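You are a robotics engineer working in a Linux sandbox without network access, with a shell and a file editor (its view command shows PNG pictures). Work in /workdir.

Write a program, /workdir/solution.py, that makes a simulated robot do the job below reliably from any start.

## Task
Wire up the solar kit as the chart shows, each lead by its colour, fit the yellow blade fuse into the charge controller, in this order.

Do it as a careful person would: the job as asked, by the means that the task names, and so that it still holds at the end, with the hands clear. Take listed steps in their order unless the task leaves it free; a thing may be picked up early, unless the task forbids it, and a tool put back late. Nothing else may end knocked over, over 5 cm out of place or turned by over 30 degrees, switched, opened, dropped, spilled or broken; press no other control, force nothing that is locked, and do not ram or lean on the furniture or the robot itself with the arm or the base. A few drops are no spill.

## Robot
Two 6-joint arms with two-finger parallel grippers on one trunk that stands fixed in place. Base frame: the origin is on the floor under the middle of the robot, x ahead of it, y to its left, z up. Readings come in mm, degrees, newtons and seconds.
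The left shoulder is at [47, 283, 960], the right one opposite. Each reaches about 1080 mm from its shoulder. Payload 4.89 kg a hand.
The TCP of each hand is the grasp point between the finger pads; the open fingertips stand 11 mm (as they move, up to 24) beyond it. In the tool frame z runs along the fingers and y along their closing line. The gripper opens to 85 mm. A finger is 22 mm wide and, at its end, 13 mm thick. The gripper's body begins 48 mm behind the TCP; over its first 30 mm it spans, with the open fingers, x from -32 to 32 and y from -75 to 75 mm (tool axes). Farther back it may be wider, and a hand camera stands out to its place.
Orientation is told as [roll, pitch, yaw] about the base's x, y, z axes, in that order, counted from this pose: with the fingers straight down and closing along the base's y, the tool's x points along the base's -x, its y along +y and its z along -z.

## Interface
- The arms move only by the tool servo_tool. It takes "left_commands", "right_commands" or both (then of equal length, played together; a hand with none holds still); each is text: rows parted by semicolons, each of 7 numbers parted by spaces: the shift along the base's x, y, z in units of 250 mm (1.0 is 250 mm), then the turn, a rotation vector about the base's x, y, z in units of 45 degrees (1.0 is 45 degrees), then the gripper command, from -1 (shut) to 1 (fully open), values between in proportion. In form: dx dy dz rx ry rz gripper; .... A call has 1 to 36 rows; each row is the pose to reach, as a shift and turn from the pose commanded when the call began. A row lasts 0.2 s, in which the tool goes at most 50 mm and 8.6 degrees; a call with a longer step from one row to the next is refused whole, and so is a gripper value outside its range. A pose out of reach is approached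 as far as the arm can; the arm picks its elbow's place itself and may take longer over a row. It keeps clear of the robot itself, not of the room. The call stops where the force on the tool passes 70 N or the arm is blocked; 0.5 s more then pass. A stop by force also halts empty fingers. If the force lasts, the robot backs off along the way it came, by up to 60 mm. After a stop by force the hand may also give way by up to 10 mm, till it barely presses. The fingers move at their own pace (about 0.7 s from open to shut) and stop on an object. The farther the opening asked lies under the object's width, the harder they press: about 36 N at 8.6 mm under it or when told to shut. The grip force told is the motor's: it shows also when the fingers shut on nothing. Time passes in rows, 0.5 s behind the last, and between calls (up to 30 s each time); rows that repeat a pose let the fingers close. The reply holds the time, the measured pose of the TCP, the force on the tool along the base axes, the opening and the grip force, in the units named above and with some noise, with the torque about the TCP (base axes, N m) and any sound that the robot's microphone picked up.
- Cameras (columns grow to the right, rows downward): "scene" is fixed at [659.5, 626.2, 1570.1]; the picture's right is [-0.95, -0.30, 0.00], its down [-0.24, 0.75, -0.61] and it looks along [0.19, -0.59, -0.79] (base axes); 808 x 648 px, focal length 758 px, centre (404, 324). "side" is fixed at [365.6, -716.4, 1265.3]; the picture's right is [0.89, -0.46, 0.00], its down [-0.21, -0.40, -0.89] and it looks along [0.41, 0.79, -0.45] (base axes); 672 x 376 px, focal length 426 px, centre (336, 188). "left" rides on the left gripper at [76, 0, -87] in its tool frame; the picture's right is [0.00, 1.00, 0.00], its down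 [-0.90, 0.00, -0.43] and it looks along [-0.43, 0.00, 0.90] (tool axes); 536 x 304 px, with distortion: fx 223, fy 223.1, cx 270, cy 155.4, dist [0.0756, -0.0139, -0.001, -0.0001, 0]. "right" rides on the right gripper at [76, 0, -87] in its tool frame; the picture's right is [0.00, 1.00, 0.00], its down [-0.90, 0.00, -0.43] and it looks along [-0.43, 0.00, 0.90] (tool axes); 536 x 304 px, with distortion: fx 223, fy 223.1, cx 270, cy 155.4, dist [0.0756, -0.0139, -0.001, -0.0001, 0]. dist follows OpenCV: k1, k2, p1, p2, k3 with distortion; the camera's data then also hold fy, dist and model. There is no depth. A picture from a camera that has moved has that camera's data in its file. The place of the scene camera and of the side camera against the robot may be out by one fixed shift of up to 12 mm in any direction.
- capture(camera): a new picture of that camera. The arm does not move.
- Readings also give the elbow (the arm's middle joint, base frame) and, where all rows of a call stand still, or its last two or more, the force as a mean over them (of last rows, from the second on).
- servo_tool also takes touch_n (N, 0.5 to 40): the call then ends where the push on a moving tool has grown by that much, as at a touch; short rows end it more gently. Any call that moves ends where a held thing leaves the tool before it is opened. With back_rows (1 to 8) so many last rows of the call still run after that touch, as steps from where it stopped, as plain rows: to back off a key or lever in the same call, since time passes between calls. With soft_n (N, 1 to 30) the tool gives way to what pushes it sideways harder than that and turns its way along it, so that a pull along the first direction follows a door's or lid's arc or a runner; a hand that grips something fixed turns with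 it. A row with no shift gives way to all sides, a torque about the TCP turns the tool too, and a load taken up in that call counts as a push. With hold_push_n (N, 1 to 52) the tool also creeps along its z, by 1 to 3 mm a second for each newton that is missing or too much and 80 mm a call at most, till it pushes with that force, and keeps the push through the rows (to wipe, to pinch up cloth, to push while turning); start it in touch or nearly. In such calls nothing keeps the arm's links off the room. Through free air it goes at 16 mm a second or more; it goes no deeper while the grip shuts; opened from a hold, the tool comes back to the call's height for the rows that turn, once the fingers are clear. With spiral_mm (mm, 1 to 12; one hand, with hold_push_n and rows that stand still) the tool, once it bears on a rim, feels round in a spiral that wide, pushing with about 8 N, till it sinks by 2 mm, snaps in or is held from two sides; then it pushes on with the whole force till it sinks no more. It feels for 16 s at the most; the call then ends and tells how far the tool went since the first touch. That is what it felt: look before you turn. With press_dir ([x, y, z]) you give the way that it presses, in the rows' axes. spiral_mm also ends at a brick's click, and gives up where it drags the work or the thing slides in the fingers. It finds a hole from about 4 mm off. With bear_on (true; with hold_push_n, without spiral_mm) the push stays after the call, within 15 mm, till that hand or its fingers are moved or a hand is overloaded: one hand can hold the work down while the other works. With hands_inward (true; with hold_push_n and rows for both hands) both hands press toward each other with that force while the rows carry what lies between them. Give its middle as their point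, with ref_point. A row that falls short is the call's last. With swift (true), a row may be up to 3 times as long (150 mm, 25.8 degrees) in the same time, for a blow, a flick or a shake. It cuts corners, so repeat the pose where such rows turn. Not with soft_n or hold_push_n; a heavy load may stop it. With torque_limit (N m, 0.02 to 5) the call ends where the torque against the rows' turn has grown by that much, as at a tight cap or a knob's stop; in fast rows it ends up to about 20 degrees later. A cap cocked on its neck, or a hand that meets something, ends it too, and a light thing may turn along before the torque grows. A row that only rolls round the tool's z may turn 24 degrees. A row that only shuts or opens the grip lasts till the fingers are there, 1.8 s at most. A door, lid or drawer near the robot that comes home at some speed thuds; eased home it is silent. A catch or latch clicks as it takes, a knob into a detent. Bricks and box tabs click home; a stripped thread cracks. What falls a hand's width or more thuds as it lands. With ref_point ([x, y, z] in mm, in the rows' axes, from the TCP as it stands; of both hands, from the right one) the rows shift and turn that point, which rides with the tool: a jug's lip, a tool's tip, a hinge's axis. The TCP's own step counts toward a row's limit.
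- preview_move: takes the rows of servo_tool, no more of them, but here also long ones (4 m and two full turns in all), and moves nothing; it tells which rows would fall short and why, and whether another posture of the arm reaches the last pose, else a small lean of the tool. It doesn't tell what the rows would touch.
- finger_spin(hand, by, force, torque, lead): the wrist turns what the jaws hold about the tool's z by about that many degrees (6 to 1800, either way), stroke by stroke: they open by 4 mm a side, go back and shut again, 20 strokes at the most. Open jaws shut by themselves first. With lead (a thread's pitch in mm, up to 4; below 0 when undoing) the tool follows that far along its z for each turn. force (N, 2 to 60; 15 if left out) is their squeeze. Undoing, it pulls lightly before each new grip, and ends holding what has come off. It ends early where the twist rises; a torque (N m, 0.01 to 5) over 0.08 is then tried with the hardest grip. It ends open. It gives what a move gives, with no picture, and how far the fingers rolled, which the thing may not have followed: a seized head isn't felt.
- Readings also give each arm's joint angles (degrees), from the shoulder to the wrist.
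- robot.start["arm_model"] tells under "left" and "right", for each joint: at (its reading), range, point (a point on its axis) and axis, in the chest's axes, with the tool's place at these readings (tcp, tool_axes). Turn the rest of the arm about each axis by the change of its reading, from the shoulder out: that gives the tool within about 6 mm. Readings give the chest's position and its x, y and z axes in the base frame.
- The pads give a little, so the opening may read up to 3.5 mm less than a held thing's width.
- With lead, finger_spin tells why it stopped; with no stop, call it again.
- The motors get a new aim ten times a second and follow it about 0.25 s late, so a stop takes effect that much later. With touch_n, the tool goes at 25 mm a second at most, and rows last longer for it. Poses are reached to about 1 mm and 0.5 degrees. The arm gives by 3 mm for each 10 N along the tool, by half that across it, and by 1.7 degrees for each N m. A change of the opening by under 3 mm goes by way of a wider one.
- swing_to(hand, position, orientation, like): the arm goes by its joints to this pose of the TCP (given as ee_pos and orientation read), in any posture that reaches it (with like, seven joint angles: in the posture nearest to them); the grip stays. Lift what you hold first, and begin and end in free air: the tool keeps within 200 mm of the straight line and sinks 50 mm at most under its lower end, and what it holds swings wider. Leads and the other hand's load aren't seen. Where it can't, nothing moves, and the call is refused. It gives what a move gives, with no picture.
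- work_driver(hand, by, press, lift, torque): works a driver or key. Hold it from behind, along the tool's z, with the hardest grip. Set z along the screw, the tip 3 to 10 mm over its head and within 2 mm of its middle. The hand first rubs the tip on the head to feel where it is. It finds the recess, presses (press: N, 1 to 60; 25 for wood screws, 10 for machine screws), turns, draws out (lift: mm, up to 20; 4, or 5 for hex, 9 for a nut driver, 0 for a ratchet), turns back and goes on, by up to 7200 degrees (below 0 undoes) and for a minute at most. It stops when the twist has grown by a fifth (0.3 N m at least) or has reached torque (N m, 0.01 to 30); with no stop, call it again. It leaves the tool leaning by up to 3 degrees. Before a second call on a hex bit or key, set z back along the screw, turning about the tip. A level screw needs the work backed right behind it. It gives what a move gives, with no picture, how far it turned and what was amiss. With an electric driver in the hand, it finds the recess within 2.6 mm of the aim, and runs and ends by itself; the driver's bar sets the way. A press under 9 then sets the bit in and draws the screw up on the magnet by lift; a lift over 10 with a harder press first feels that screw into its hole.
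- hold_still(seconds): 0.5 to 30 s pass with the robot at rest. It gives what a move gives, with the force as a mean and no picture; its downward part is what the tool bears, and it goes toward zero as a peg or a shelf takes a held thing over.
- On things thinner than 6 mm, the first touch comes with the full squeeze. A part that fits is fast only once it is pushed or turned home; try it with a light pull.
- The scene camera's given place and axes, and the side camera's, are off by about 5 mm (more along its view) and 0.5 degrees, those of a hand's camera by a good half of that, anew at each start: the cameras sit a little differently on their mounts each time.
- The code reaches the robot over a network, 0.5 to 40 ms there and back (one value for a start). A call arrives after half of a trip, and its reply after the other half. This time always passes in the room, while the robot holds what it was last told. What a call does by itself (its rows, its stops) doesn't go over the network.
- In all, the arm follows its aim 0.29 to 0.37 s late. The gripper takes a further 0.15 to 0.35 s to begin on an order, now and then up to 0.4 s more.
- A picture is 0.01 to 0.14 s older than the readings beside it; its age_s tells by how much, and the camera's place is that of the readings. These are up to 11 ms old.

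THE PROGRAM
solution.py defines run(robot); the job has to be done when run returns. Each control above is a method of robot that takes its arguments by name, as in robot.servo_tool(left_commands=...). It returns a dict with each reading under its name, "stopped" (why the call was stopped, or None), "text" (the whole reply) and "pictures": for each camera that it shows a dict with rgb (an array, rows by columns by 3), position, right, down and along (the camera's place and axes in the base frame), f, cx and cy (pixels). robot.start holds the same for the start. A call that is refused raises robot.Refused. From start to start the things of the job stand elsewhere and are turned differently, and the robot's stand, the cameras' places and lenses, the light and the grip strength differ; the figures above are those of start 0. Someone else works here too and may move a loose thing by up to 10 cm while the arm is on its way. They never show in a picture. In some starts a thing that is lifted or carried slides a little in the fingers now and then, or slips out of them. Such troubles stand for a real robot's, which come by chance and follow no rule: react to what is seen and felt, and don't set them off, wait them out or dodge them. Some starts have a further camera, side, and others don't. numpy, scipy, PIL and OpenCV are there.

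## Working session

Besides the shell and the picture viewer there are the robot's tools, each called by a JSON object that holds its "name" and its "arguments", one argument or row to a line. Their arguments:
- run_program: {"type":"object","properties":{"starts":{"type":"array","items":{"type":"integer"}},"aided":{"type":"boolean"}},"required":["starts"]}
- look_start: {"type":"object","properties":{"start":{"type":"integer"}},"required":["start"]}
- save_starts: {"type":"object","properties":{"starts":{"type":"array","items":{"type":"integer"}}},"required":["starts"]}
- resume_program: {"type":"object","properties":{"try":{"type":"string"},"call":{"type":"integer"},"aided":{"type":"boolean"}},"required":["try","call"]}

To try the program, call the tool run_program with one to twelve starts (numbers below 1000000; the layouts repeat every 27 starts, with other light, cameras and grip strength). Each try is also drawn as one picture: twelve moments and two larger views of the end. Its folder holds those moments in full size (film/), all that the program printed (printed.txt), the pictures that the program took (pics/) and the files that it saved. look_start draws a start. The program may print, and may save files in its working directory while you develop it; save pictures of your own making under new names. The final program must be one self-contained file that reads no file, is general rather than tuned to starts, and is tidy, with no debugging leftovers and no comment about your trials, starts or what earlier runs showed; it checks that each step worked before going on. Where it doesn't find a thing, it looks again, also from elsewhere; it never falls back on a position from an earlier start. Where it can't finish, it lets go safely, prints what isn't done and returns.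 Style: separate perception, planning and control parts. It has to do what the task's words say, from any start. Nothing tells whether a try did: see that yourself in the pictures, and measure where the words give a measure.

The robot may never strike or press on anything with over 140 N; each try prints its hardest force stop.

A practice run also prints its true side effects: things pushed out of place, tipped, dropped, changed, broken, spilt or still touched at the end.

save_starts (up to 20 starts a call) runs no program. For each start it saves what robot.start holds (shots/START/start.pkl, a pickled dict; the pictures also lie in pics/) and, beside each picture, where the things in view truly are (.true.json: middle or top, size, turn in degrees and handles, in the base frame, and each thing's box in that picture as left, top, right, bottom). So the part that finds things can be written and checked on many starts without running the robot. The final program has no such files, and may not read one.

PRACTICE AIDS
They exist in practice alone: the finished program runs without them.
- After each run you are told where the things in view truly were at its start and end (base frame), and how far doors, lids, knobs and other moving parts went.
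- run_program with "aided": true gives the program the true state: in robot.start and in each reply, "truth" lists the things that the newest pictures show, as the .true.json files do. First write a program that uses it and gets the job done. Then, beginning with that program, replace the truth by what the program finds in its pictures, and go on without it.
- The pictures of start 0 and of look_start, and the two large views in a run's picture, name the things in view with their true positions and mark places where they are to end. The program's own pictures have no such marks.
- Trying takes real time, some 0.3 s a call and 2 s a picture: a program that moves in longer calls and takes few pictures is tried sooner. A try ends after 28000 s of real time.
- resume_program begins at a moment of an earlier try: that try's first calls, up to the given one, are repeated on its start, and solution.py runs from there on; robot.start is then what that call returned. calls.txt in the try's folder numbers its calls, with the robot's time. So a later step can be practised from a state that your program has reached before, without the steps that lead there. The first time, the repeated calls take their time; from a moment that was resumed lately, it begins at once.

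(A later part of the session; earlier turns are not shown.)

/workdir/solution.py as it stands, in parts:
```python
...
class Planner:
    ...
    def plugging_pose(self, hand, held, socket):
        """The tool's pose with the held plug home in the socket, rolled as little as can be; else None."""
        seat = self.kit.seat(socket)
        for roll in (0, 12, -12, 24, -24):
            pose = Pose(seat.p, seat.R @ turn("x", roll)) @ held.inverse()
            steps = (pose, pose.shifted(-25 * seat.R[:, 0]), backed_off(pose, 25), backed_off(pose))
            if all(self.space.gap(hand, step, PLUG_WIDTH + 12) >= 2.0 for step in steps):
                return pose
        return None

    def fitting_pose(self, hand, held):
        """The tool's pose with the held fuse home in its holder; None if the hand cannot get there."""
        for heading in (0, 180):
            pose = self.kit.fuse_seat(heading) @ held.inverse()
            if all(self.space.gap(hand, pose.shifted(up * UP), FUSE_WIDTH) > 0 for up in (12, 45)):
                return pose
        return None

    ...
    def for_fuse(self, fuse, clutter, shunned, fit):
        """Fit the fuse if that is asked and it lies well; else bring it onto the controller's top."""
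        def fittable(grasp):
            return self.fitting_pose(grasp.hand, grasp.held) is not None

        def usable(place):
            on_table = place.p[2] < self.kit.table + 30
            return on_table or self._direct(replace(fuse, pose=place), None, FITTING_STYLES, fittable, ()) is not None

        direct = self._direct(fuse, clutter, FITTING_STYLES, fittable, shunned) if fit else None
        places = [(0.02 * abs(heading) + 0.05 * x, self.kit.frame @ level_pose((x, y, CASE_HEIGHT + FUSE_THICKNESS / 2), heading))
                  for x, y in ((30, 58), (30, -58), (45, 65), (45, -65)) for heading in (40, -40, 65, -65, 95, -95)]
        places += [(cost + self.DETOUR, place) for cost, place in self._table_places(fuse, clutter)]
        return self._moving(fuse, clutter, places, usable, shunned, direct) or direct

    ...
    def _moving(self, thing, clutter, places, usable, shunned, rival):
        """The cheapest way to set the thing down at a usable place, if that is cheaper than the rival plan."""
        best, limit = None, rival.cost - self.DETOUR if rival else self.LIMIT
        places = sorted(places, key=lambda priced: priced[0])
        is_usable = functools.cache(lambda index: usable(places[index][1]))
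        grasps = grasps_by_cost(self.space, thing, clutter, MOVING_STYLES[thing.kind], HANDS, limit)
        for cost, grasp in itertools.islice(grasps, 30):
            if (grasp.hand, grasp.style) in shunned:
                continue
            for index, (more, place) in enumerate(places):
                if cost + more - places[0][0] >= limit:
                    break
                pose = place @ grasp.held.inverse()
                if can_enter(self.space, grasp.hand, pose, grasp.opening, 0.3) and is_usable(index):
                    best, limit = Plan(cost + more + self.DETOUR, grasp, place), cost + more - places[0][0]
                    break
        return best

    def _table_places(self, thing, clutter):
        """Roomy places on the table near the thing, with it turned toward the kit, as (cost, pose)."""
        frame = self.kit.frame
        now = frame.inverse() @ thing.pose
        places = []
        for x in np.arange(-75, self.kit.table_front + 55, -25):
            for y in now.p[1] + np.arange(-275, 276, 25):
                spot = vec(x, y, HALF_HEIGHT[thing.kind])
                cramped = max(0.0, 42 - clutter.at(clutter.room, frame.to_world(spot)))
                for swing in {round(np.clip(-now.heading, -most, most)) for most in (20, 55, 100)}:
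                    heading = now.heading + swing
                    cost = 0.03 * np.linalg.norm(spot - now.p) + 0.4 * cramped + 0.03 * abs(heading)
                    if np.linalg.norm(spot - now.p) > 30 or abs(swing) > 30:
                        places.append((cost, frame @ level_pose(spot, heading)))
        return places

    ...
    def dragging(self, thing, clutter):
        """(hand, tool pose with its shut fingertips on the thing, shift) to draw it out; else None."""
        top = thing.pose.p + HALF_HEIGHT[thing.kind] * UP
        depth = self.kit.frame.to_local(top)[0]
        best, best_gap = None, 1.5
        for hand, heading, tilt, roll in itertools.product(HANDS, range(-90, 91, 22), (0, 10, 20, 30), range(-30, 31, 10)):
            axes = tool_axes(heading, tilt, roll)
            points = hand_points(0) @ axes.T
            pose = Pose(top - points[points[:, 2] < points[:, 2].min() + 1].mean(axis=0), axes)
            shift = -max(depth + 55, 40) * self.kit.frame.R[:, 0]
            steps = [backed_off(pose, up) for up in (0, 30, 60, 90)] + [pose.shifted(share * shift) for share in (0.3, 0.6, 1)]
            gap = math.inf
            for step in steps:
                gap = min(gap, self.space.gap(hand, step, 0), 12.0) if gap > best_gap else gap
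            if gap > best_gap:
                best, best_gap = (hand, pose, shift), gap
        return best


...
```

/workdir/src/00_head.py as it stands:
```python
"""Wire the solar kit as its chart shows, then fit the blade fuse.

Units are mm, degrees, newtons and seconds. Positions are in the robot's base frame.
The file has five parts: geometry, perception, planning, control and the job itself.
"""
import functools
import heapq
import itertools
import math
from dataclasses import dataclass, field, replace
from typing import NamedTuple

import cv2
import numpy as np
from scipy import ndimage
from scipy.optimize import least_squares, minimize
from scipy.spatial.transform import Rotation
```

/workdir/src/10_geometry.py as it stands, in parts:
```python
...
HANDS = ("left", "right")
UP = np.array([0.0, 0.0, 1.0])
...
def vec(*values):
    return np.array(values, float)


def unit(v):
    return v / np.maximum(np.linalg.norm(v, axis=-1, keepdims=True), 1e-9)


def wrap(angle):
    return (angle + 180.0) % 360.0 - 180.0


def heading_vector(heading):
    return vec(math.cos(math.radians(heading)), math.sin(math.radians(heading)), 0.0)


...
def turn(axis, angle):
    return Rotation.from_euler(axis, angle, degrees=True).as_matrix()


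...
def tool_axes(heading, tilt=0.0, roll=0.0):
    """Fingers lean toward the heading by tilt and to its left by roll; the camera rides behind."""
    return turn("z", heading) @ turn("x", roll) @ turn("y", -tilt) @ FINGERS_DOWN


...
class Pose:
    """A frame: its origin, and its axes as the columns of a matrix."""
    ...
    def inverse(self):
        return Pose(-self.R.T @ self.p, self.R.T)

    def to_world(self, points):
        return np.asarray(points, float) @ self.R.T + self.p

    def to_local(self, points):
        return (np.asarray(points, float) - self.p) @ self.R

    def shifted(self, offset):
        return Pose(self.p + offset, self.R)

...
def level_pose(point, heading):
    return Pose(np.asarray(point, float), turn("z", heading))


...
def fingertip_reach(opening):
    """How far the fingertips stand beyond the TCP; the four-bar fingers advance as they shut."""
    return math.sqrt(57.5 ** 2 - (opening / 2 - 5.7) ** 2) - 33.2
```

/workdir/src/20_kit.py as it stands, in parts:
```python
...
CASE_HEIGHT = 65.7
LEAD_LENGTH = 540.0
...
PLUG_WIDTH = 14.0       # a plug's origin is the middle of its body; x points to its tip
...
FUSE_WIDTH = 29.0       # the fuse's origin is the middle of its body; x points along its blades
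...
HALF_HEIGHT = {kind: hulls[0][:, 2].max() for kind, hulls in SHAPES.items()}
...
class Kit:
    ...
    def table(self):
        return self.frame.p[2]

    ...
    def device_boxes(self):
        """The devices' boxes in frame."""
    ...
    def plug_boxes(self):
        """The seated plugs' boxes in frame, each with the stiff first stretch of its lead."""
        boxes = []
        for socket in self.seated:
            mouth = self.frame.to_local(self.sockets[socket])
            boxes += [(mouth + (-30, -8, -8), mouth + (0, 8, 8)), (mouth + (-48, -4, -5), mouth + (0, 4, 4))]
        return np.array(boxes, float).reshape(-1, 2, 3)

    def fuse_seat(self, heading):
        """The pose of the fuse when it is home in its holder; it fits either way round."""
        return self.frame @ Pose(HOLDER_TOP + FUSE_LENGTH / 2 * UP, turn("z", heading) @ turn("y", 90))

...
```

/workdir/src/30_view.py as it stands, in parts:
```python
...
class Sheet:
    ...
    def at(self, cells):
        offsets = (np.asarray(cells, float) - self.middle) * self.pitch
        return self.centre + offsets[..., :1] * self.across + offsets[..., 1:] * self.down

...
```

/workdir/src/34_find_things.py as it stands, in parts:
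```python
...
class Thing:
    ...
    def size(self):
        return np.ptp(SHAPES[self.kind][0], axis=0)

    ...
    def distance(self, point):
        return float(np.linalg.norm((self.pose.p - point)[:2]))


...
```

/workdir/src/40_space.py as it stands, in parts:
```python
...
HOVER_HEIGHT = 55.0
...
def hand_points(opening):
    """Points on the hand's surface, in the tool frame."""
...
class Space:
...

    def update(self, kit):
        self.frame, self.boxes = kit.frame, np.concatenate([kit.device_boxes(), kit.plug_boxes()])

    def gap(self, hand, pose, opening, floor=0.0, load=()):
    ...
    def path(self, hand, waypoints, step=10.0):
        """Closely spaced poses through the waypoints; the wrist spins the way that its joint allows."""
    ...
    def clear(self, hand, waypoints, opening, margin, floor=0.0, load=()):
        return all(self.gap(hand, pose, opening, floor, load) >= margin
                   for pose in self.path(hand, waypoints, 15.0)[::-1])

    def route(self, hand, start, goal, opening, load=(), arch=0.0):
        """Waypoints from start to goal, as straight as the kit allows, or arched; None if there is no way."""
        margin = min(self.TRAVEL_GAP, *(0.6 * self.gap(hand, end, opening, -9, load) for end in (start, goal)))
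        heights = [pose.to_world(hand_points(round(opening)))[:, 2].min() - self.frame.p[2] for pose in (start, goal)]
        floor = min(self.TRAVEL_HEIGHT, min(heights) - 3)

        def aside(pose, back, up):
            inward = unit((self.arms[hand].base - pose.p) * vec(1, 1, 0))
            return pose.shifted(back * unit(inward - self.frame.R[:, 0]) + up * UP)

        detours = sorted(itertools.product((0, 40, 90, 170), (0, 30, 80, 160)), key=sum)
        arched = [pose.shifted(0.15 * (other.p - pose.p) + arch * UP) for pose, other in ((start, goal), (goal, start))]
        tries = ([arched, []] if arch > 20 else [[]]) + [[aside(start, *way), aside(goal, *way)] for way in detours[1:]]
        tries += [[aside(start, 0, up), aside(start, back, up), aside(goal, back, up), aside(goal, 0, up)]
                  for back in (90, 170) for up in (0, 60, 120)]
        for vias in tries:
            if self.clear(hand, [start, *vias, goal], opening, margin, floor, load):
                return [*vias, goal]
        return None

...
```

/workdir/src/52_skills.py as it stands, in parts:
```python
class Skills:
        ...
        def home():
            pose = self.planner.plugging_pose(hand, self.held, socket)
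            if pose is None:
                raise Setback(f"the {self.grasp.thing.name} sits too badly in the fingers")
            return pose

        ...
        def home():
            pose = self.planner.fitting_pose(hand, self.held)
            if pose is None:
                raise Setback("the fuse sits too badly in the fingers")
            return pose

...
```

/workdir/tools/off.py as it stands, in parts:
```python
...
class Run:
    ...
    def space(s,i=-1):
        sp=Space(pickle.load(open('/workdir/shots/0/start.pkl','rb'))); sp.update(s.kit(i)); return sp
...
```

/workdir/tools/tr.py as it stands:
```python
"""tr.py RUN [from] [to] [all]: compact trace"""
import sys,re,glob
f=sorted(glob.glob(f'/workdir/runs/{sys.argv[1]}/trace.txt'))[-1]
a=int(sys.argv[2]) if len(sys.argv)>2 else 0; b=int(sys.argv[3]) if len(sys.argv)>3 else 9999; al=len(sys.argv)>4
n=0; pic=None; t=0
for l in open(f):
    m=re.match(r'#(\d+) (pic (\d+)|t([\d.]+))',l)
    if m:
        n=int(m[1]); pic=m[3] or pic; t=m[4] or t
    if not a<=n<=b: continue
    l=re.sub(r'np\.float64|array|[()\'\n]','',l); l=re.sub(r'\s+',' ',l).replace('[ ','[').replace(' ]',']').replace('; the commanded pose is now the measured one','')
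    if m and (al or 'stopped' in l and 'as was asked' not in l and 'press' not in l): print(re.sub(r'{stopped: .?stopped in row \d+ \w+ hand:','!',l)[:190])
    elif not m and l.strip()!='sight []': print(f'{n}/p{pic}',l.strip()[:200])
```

```bash
cd /workdir && cp -r src tmp/src_before_rewrite && python3 - <<'E'
import re
# ---- head
p='src/00_head.py'; s=open(p).read()
s=s.replace("import math\n","import math\nfrom collections import Counter\n")
open(p,'w').write(s)

# ---- space
p='src/40_space.py'; s=open(p).read()
s=s.replace('''    def update(self, kit):
        self.frame, self.boxes = kit.frame, np.concatenate([kit.device_boxes(), kit.plug_boxes()])
''','''    def update(self, kit, things=()):
        """Take the kit as it now stands, and these loose things, as obstacles."""
        corners = [kit.frame.to_local(thing.pose.to_world(thing.extent)) for thing in things]
        loose = np.reshape([(points.min(axis=0), points.max(axis=0)) for points in corners], (-1, 2, 3))
        self.frame, self.boxes = kit.frame, np.concatenate([kit.device_boxes(), kit.plug_boxes(), loose])
''')
s=s.replace('''        return all(self.gap(hand, pose, opening, floor, load) >= margin
                   for pose in self.path(hand, waypoints, 15.0)[::-1])
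''','''        return all(self.gap(hand, pose, opening, floor, load) >= margin
                   for pose in self.path(hand, waypoints, 15.0)[:0:-1])
''')
s=s.replace('''        margin = min(self.TRAVEL_GAP, *(0.6 * self.gap(hand, end, opening, -9, load) for end in (start, goal)))
        heights = [pose.to_world(hand_points(round(opening)))[:, 2].min() - self.frame.p[2] for pose in (start, goal)]
        floor = min(self.TRAVEL_HEIGHT, min(heights) - 3)
''','''        gaps = [self.gap(hand, end, opening, -9, load) for end in (start, goal)]
        margin = np.clip(0.6 * min(gaps), 0.2, self.TRAVEL_GAP)
        points = np.vstack([hand_points(round(opening)), *load])
        lowest = min(end.to_world(points)[:, 2].min() for end in (start, goal))
        floor = min(self.TRAVEL_HEIGHT, lowest - self.frame.p[2] - 3)
''')
s=s.replace('''        arched = [pose.shifted(0.15 * (other.p - pose.p) + arch * UP) for pose, other in ((start, goal), (goal, start))]
        tries = ([arched, []] if arch > 20 else [[]]) + [[aside(start, *way), aside(goal, *way)] for way in detours[1:]]
''','''        ends = ((start, goal), (goal, start))
        tries = [[aside(pose.shifted(0.15 * (other.p - pose.p)), back, arch) for pose, other in ends]
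                 for back in (0, 40, 90) if arch > 20]
        tries += [[]] + [[aside(start, *way), aside(goal, *way)] for way in detours[1:]]
''')
open(p,'w').write(s)
E
cat > src/42_grasps.py <<'E'


# --- Grasps ---------------------------------------------------------------------------

class Style(NamedTuple):
    """How the hand sits on a thing that lies flat."""
    spin: float      # the hand's heading less the thing's: a multiple of 90
    skew: float      # further spin, which the closing fingers pass on to the thing
    tilt: float
    roll: float
    along: float     # how far ahead of the thing's middle the fingertips are, in the hand's heading
    spare: float     # opening beyond the thing's width
    rise: float      # the fingertips' height over the surface

    @property
    def height(self):
        """The height on the thing's side from which the pads bite."""
        return self.rise + (self.spare / 2 + 13) * abs(math.sin(math.radians(self.roll)))


def styles(highest, **options):
    """The combinations of the options, each given as {value: cost}, as (cost, style)."""
    choices = itertools.product(*(options[name].items() for name in Style._fields))
    priced = [(sum(cost for _, cost in choice), Style(*(value for value, _ in choice))) for choice in choices]
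    return sorted((cost, style) for cost, style in priced
                  if style.height <= highest and not (style.roll and (abs(style.tilt) > 25 or abs(style.along) > 2)))


def end_on_styles(over, half_width):
    """Pinches on a thing's two ends, above what sticks out of them; they need no room at its sides."""
    priced = styles(99, spin={90: 6, 270: 6}, skew={0: 0}, tilt={25: 0, 15: 1, 38: 2}, roll={0: 0},
                    along={-1: 0, -4: 1, -7: 3}, spare={12: 0}, rise={0: 0})

    def rise(style):
        tilt = math.radians(style.tilt)
        return over - max(11 * math.cos(tilt) - style.along - half_width, 0) * math.tan(tilt)

    return [(cost, style._replace(rise=max(rise(style), 2.0))) for cost, style in priced]


HIGHEST_BITE = {"plug": 7.0, "fuse": 5.0, "rest": 10.0, "lead": 2.0}
PLUGGING_STYLES = styles(5.5, spin={0: 0}, skew={0: 0, 12: 3, -12: 3, 24: 12, -24: 12}, tilt={25: 0, 15: 2, 35: 3, 5: 5},
                         roll={0: 0, 10: 8, -10: 8}, along={-2: 0, -7: 4, 2: 5}, spare={14: 0, 7: 4}, rise={1.5: 0, 4.6: 4})
FITTING_STYLES = styles(1.0, spin={180: 0}, skew={0: 0}, tilt={-55: 0, -48: 2}, roll={0: 0}, along={-4: 0},
                        spare={12: 0, 8: 3}, rise={0.8: 0})
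MOVING_STYLES = {
    "plug": sorted(end_on_styles(11.0, 3.7) + styles(
        5.5, spin={0: 0, 180: 2}, skew={0: 0, 20: 5, -20: 5}, tilt={15: 0, 30: 2, 0: 1, -15: 2, -30: 4},
        roll={0: 0, 10: 5, -10: 5}, along={0: 0, -12: 4, 12: 4}, spare={14: 0, 7: 4}, rise={1.5: 0, 4.6: 4})),
    "fuse": sorted(end_on_styles(5.6, 11.0) + styles(
        4.6, spin={0: 0, 180: 0}, skew={0: 0, 15: 4, -15: 4}, tilt={15: 0, 30: 2, 0: 1, -15: 1, -30: 3},
        roll={0: 0, 8: 5, -8: 5}, along={0: 0, -8: 3, 8: 3}, spare={14: 0, 8: 3}, rise={1.2: 0, 4.5: 6})),
    "rest": styles(9, spin={0: 0, 90: 0, 180: 0, 270: 0}, skew={0: 0}, tilt={10: 0, 25: 1, -10: 1, -25: 3}, roll={0: 0},
                   along={0: 0, -14: 3, 14: 3}, spare={14: 0, 8: 3}, rise={6.5: 0}),
    "lead": styles(1, spin={0: 0, 180: 0}, skew={0: 0, 20: 3, -20: 3}, tilt={0: 0, 15: 1, -15: 1, 30: 4, -30: 4},
                   roll={0: 0}, along={0: 0}, spare={14: 0, 8: 2}, rise={0.0: 0}),
}


def backed_off(pose, height=HOVER_HEIGHT):
    """The pose drawn back along the fingers till it is about that much higher."""
    return pose.shifted(-pose.R[:, 2] * height / max(-pose.R[2, 2], 0.8))


@dataclass
class Grasp:
    hand: str
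    thing: Thing
    style: Style

    def __post_init__(self):
        self.width = self.thing.size[0 if self.style.spin % 180 else 1]
        self.opening = self.width + self.style.spare
        self.pose = self._tool_pose(self.style)

    @property
    def family(self):
        """Grasps of one family are alike enough to fail for the same reason."""
        return self.thing.kind, self.style.spin, *np.round(self.thing.pose.p[:2] / 25)

    @functools.cached_property
    def held(self):
        """The thing's pose in the tool frame, once the fingers have shut and squared it."""
        square = self.style._replace(skew=0, roll=0, rise=self.style.height)
        return self._tool_pose(square).inverse() @ self.thing.pose

    def _tool_pose(self, style):
        pose = self.thing.pose
        axes = tool_axes(pose.heading + style.spin + style.skew, style.tilt, style.roll)
        pinch = pose.p + style.along * heading_vector(pose.heading + style.spin)
        drop = 11 * abs(axes[2, 0]) + (self.opening / 2 + 13) * abs(axes[2, 1])
        tip = vec(*pinch[:2], self.thing.underside + style.rise + drop)
        across = unit(axes[:, 1] * vec(1, 1, 0))
        tip += across * ((pinch + 3 * UP - tip) @ axes[:, 1]) / (across @ axes[:, 1])
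        return Pose(tip - fingertip_reach(self.width) * axes[:, 2], axes)

    def crowding(self, clutter):
        """The cost of what lies where the fingertips land, and where they sweep as they shut."""
        def filled(layer, inner, outer, below):
            x, y, back = np.meshgrid(np.linspace(-11, 11, 8), np.linspace(inner, outer, 6), (0, 10))
            strip = np.column_stack([x.ravel(), y.ravel(), fingertip_reach(self.width) - back.ravel()])
            points = self.pose.to_world(np.vstack([strip, strip * vec(1, -1, 1)]))
            return min(1.0, 16 * (clutter.at(layer, points) * (points[:, 2] - self.thing.underside < below)).mean())

        side, inner, outer = self.width / 2, self.opening / 2, self.opening / 2 + 13.5
        landing, sweep = (2, 6) if self.style.rise > 4 else (8, 22) if self.thing.kind != "lead" else (30, 30)
        return (45 * filled(clutter.raised, side, outer, 19) + landing * filled(clutter.flat, inner, outer, 9)
                + sweep * filled(clutter.flat, side, inner, 12))


def can_enter(space, hand, pose, opening, margin=2.0):
    """Whether the hand can come down along its fingers to this pose."""
    return all(space.gap(hand, backed_off(pose, share * HOVER_HEIGHT), opening, -1.0) >= margin
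               for share in (0.0, 1.0, 0.25, 0.5, 0.75))


def grasps_by_cost(space, thing, priced_styles, hands, more_cost, limit):
    """The grasps that the hands can make, cheapest first, as (cost, grasp)."""
    hands = sorted(hands, key=lambda hand: abs(space.arms[hand].base[1] - thing.pose.p[1]))
    margin = 2.0 if thing.underside < space.frame.p[2] + 30 else 0.3
    waiting = []
    for number, (cost, style) in enumerate([*priced_styles, (limit, None)]):
        while waiting and waiting[0][0] <= min(cost, limit):
            total, _, grasp = heapq.heappop(waiting)
            yield total, grasp
        if cost >= limit:
            return
        for rank, hand in enumerate(hands):
            grasp = Grasp(hand, thing, style)
            if can_enter(space, hand, grasp.pose, grasp.opening, margin):
                tight = max(0.0, 6 - space.gap(hand, grasp.pose, grasp.opening, -1.0))
                heapq.heappush(waiting, (cost + rank + tight + more_cost(grasp), (number, rank), grasp))
E
cat > src/44_plans.py <<'E'


# --- What to do with a thing ----------------------------------------------------------

@dataclass
class Plan:
    """One step for a thing: "fit" it where it belongs, or "carry" or "slide" what is grasped to the place."""
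    cost: float
    action: str
    grasp: Grasp
    place: Pose = None


def cheapest(*plans):
    return min(filter(None, plans), key=lambda plan: plan.cost, default=None)


class Planner:
    DETOUR = 13.0          # the cost of setting a thing down and taking it anew
    TUG = 24.0             # the cost of drawing a plug out by its lead
    RETRY = 14.0           # the cost of a grasp like one that has failed
    LIMIT = 80.0

    def __init__(self, space, kit):
        self.space, self.kit = space, kit
        self.failures = Counter()

    def plugging_pose(self, hand, held, socket):
        """The tool's pose with the held plug home in the socket, rolled as little as can be; else None."""
        seat = self.kit.seat(socket)
        for roll in (0, 12, -12, 24, -24):
            pose = Pose(seat.p, seat.R @ turn("x", roll)) @ held.inverse()
            steps = (pose, pose.shifted(-25 * seat.R[:, 0]), backed_off(pose, 25), backed_off(pose))
            if all(self.space.gap(hand, step, PLUG_WIDTH + 12) >= 2.0 for step in steps):
                return pose
        return None

    def fitting_pose(self, hand, held):
        """The tool's pose with the held fuse home in its holder; None if the hand cannot get there."""
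        for heading in (0, 180):
            pose = self.kit.fuse_seat(heading) @ held.inverse()
            if all(self.space.gap(hand, pose.shifted(up * UP), FUSE_WIDTH) > 0 for up in (12, 45)):
                return pose
        return None

    def for_plug(self, plug, clutter, socket):
        def pluggable(grasp):
            return self.plugging_pose(grasp.hand, grasp.held, socket) is not None

        def usable(place):
            return self._direct(replace(plug, pose=place), None, PLUGGING_STYLES[:2], pluggable) is not None

        anchors = [self.kit.sockets[other] for other, colour in self.kit.seated.items() if colour == plug.colour]
        places = [(cost, place) for cost, place in self._table_places(plug, clutter)
                  if all(np.linalg.norm(place.p - anchor) < LEAD_LENGTH - 60 for anchor in anchors)]
        best = self._direct(plug, clutter, PLUGGING_STYLES, pluggable)
        best = cheapest(best, self._carrying(plug, clutter, places, usable, best))
        return cheapest(best, self._tugging(plug, clutter, best))

    def for_fuse(self, fuse, clutter, fit):
        """Fit the fuse if that is asked and it lies well; else bring it onto the controller's top."""
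        def fittable(grasp):
            return self.fitting_pose(grasp.hand, grasp.held) is not None

        def usable(place):
            on_table = place.p[2] < self.kit.table + 30
            return on_table or self._direct(replace(fuse, pose=place), None, FITTING_STYLES, fittable) is not None

        direct = self._direct(fuse, clutter, FITTING_STYLES, fittable) if fit else None
        places = [(0.02 * abs(heading) + 0.05 * x, self._on_controller(x, y, heading))
                  for x, y in ((30, 58), (30, -58), (45, 65), (45, -65)) for heading in (40, -40, 65, -65, 95, -95)]
        places += [(cost + self.DETOUR, place) for cost, place in self._table_places(fuse, clutter)]
        return cheapest(direct, self._carrying(fuse, clutter, places, usable, direct))

    def for_rest(self, rest, clutter, home):
        """Slide the fuse rest back to where it was."""
        place = level_pose(home.p, rest.pose.heading + wrap(2 * (home.heading - rest.pose.heading)) / 2)
        for cost, grasp in self._grasps(rest, clutter, MOVING_STYLES["rest"], HANDS, self.LIMIT):
            if self._can_slide(grasp, place):
                return Plan(cost, "slide", grasp, place)
        return None

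    def _grasps(self, thing, clutter, priced_styles, hands, limit):
        def more_cost(grasp):
            return grasp.crowding(clutter) + self.RETRY * self.failures[grasp.family] if clutter else 0.0

        return grasps_by_cost(self.space, thing, priced_styles, hands, more_cost, limit)

    def _direct(self, thing, clutter, priced_styles, serves):
        style = priced_styles[0][1]
        hands = [hand for hand in HANDS
                 if any(serves(Grasp(hand, thing, style._replace(tilt=style.tilt + more))) for more in (0, 10))]
        for cost, grasp in self._grasps(thing, clutter, priced_styles, hands, self.LIMIT):
            if serves(grasp):
                return Plan(cost, "fit", grasp)
        return None

    def _carrying(self, thing, clutter, places, usable, rival):
        """The cheapest way to set the thing down at a usable place, if that is cheaper than the rival plan."""
        best, limit = None, rival.cost - self.DETOUR if rival else self.LIMIT
        places = sorted(places, key=lambda priced: priced[0])
        is_usable = functools.cache(lambda index: usable(places[index][1]))
        for cost, grasp in itertools.islice(self._grasps(thing, clutter, MOVING_STYLES[thing.kind], HANDS, limit), 30):
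            for index, (more, place) in enumerate(places):
                total = cost + more - places[0][0]
                if total >= limit:
                    break
                if can_enter(self.space, grasp.hand, place @ grasp.held.inverse(), grasp.opening, 0.3) and is_usable(index):
                    best, limit = Plan(total + self.DETOUR, "carry", grasp, place), total
                    break
        return best

    def _tugging(self, plug, clutter, rival):
        """The cheapest way to draw the plug backward by its lead, if that is cheaper than the rival plan."""
        best, limit = None, (rival.cost if rival else self.LIMIT) - self.TUG
        shifts = [plug.pose.R @ vec(-back, aside, 0) for back in (45, 70, 95) for aside in (0, 30, -30)]
        prices = [self._cramping(plug.pose.p + shift, clutter) + 0.04 * np.linalg.norm(shift) for shift in shifts]
        for index, stretch in list(enumerate(clutter.stretches))[1::2]:
            for cost, grasp in itertools.islice(self._grasps(stretch, clutter, MOVING_STYLES["lead"], HANDS, limit), 4):
                for price, shift in sorted(zip(prices, shifts), key=lambda priced: priced[0]):
                    total = cost + 0.4 * index + 0.5 * (price - min(prices))
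                    if total < limit and self._can_slide(grasp, stretch.pose.shifted(shift)):
                        best, limit = Plan(total + self.TUG, "slide", grasp, stretch.pose.shifted(shift)), total
        return best

    def _can_slide(self, grasp, place):
        end = place @ grasp.thing.pose.inverse() @ grasp.pose
        return (can_enter(self.space, grasp.hand, end, grasp.opening)
                and self.space.clear(grasp.hand, [grasp.pose, end], grasp.width, 2.0, -1.0))

    def _cramping(self, point, clutter):
        """The cost of leaving a thing at this point of the table."""
        x = self.kit.frame.to_local(point)[0]
        return 0.4 * (max(0.0, 42 - clutter.at(clutter.room, point)) + max(0.0, x + 60)
                      + 2 * max(0.0, self.kit.table_front + 45 - x))

    def _table_places(self, thing, clutter):
        """Roomy places on the table near the thing, with it turned toward the kit, as (cost, pose)."""
        frame = self.kit.frame
        now = frame.inverse() @ thing.pose
        places = []
        for x in np.arange(-75, self.kit.table_front + 55, -25):
            for y in now.p[1] + np.arange(-275, 276, 25):
                spot = vec(x, y, HALF_HEIGHT[thing.kind])
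                cost = 0.03 * np.linalg.norm(spot - now.p) + self._cramping(frame.to_world(spot), clutter)
                for swing in {round(np.clip(-now.heading, -most, most)) for most in (20, 55, 100)}:
                    if np.linalg.norm(spot - now.p) > 30 or abs(swing) > 30:
                        heading = now.heading + swing
                        places.append((cost + 0.03 * abs(heading), frame @ level_pose(spot, heading)))
        return places

    def _on_controller(self, x, y, heading):
        return self.kit.frame @ level_pose((x, y, CASE_HEIGHT + HALF_HEIGHT["fuse"]), heading)

    def resting_place(self, thing, now, others):
        """Where to put a held thing down for a fresh grip: near where it is, clear of the kit and the others."""
        local = self.kit.frame.to_local(now.p)
        if thing.kind == "fuse" and local[0] > -30:
            return self._on_controller(30, 58, 40)
        x = np.clip(local[0], self.kit.table_front + 60, -100)
        strands = [self.kit.frame.to_local(self.kit.sockets[socket])[1] for socket in self.kit.seated]

        def cost(spot):
            point = self.kit.frame.to_world(spot)
            return (0.1 * np.linalg.norm(spot - local) + sum(max(0.0, 75 - other.distance(point)) for other in others)
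                    + sum(0.3 * max(0.0, 40 - abs(spot[1] - y)) for y in strands))

        spot = min((vec(x, local[1] + aside, HALF_HEIGHT[thing.kind]) for aside in range(-100, 101, 10)), key=cost)
        return level_pose(self.kit.frame.to_world(spot), now.heading)

    def dragging(self, thing):
        """(hand, tool pose with its shut fingertips on the thing, shift) to draw it out; else None."""
        top = thing.pose.p + HALF_HEIGHT[thing.kind] * UP
        shift = -max(self.kit.frame.to_local(top)[0] + 55, 40) * self.kit.frame.R[:, 0]
        best, best_gap = None, 1.5
        for hand, heading, tilt, roll in itertools.product(HANDS, range(-90, 91, 22), (0, 10, 20, 30), range(-30, 31, 10)):
            axes = tool_axes(heading, tilt, roll)
            points = hand_points(0) @ axes.T
            pose = Pose(top - points[points[:, 2] < points[:, 2].min() + 1].mean(axis=0), axes)
            steps = [backed_off(pose, up) for up in (0, 30, 60, 90)] + [pose.shifted(share * shift) for share in (0.3, 0.6, 1)]
            gap = math.inf
            for step in steps:
                gap = min(gap, self.space.gap(hand, step, 0), 12.0) if gap > best_gap else gap
            if gap > best_gap:
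                best, best_gap = (hand, pose, shift), gap
        return best
E
python3 tools/tr.py 008_start13 0 9999 all | grep -n -i -A3 -B3 "snap" | head -60
```

```text
628-#471 t1135.9 plug_in>settle>move L [830.8, 24.1, 794.7] [0, -34, 0] F [0.7, 0.2, -0.2] o 14.0 g28 
629-#472 t1138.2 plug_in>_push_home>probe L [843.8, 24.6, 793.8] [0, -34, 0] F [2.7, -0.6, 0.0] o 14.0 g28 ! the force on the tool changed by as much as was asked; the commanded pose now lies on
630-472/p127 touch at [-6.2 0.3 -0.8]
631:#473 t1155.5 plug_in>_push_home>press L [850.2, 22.9, 800.6] [4, -34, -2] F [-8.8, 1.1, 5.1] o 14.0 g28 {the left tool went since the first touch: [5.5, -1.6, 6.2], heard: snap}
632-473/p127 spiral to [0.2 -1.4 6.]
633-#474 t1157.6 plug_in>let_go>grip L [850.2, 22.9, 800.6] [4, -34, -2] F [-0.8, -0.1, -0.3] o 28.0 g0 
634-#475 t1159.2 plug_in>let_go>move L [816.5, 20.6, 851.2] [4, -34, -2] F [0.4, -0.4, 0.6] o 28.0 g0 
--
754-570/p144 touch at [-6.4 0.8 -0.]
755-#571 t1424.2 plug_in>_push_home>press R [857.0, 74.9, 789.8] [0, -12, 0] F [-2.1, 1.9, 0.3] o 14.1 g28 ! it sank and bears again, or is held from two sides, the right tool went since the fir
756-571/p144 spiral to [-0.5 0.6 -4.3]
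757:#572 t1426.5 plug_in>_push_home>press R [861.9, 75.2, 790.5] [0, -10, 0] F [-28.5, -5.0, 4.5] o 14.1 g28 {heard: snap}
758-572/p144 press to [4.4 0.9 -3.6]
759-#573 t1428.8 plug_in>let_go>grip R [862.2, 75.7, 789.8] [0, -10, 0] F [-0.3, -0.4, 0.3] o 28.0 g0 
760-#574 t1430.5 plug_in>let_go>move R [859.5, 74.2, 843.9] [0, -12, 0] F [-0.3, 0.3, 0.3] o 28.0 g0 
```

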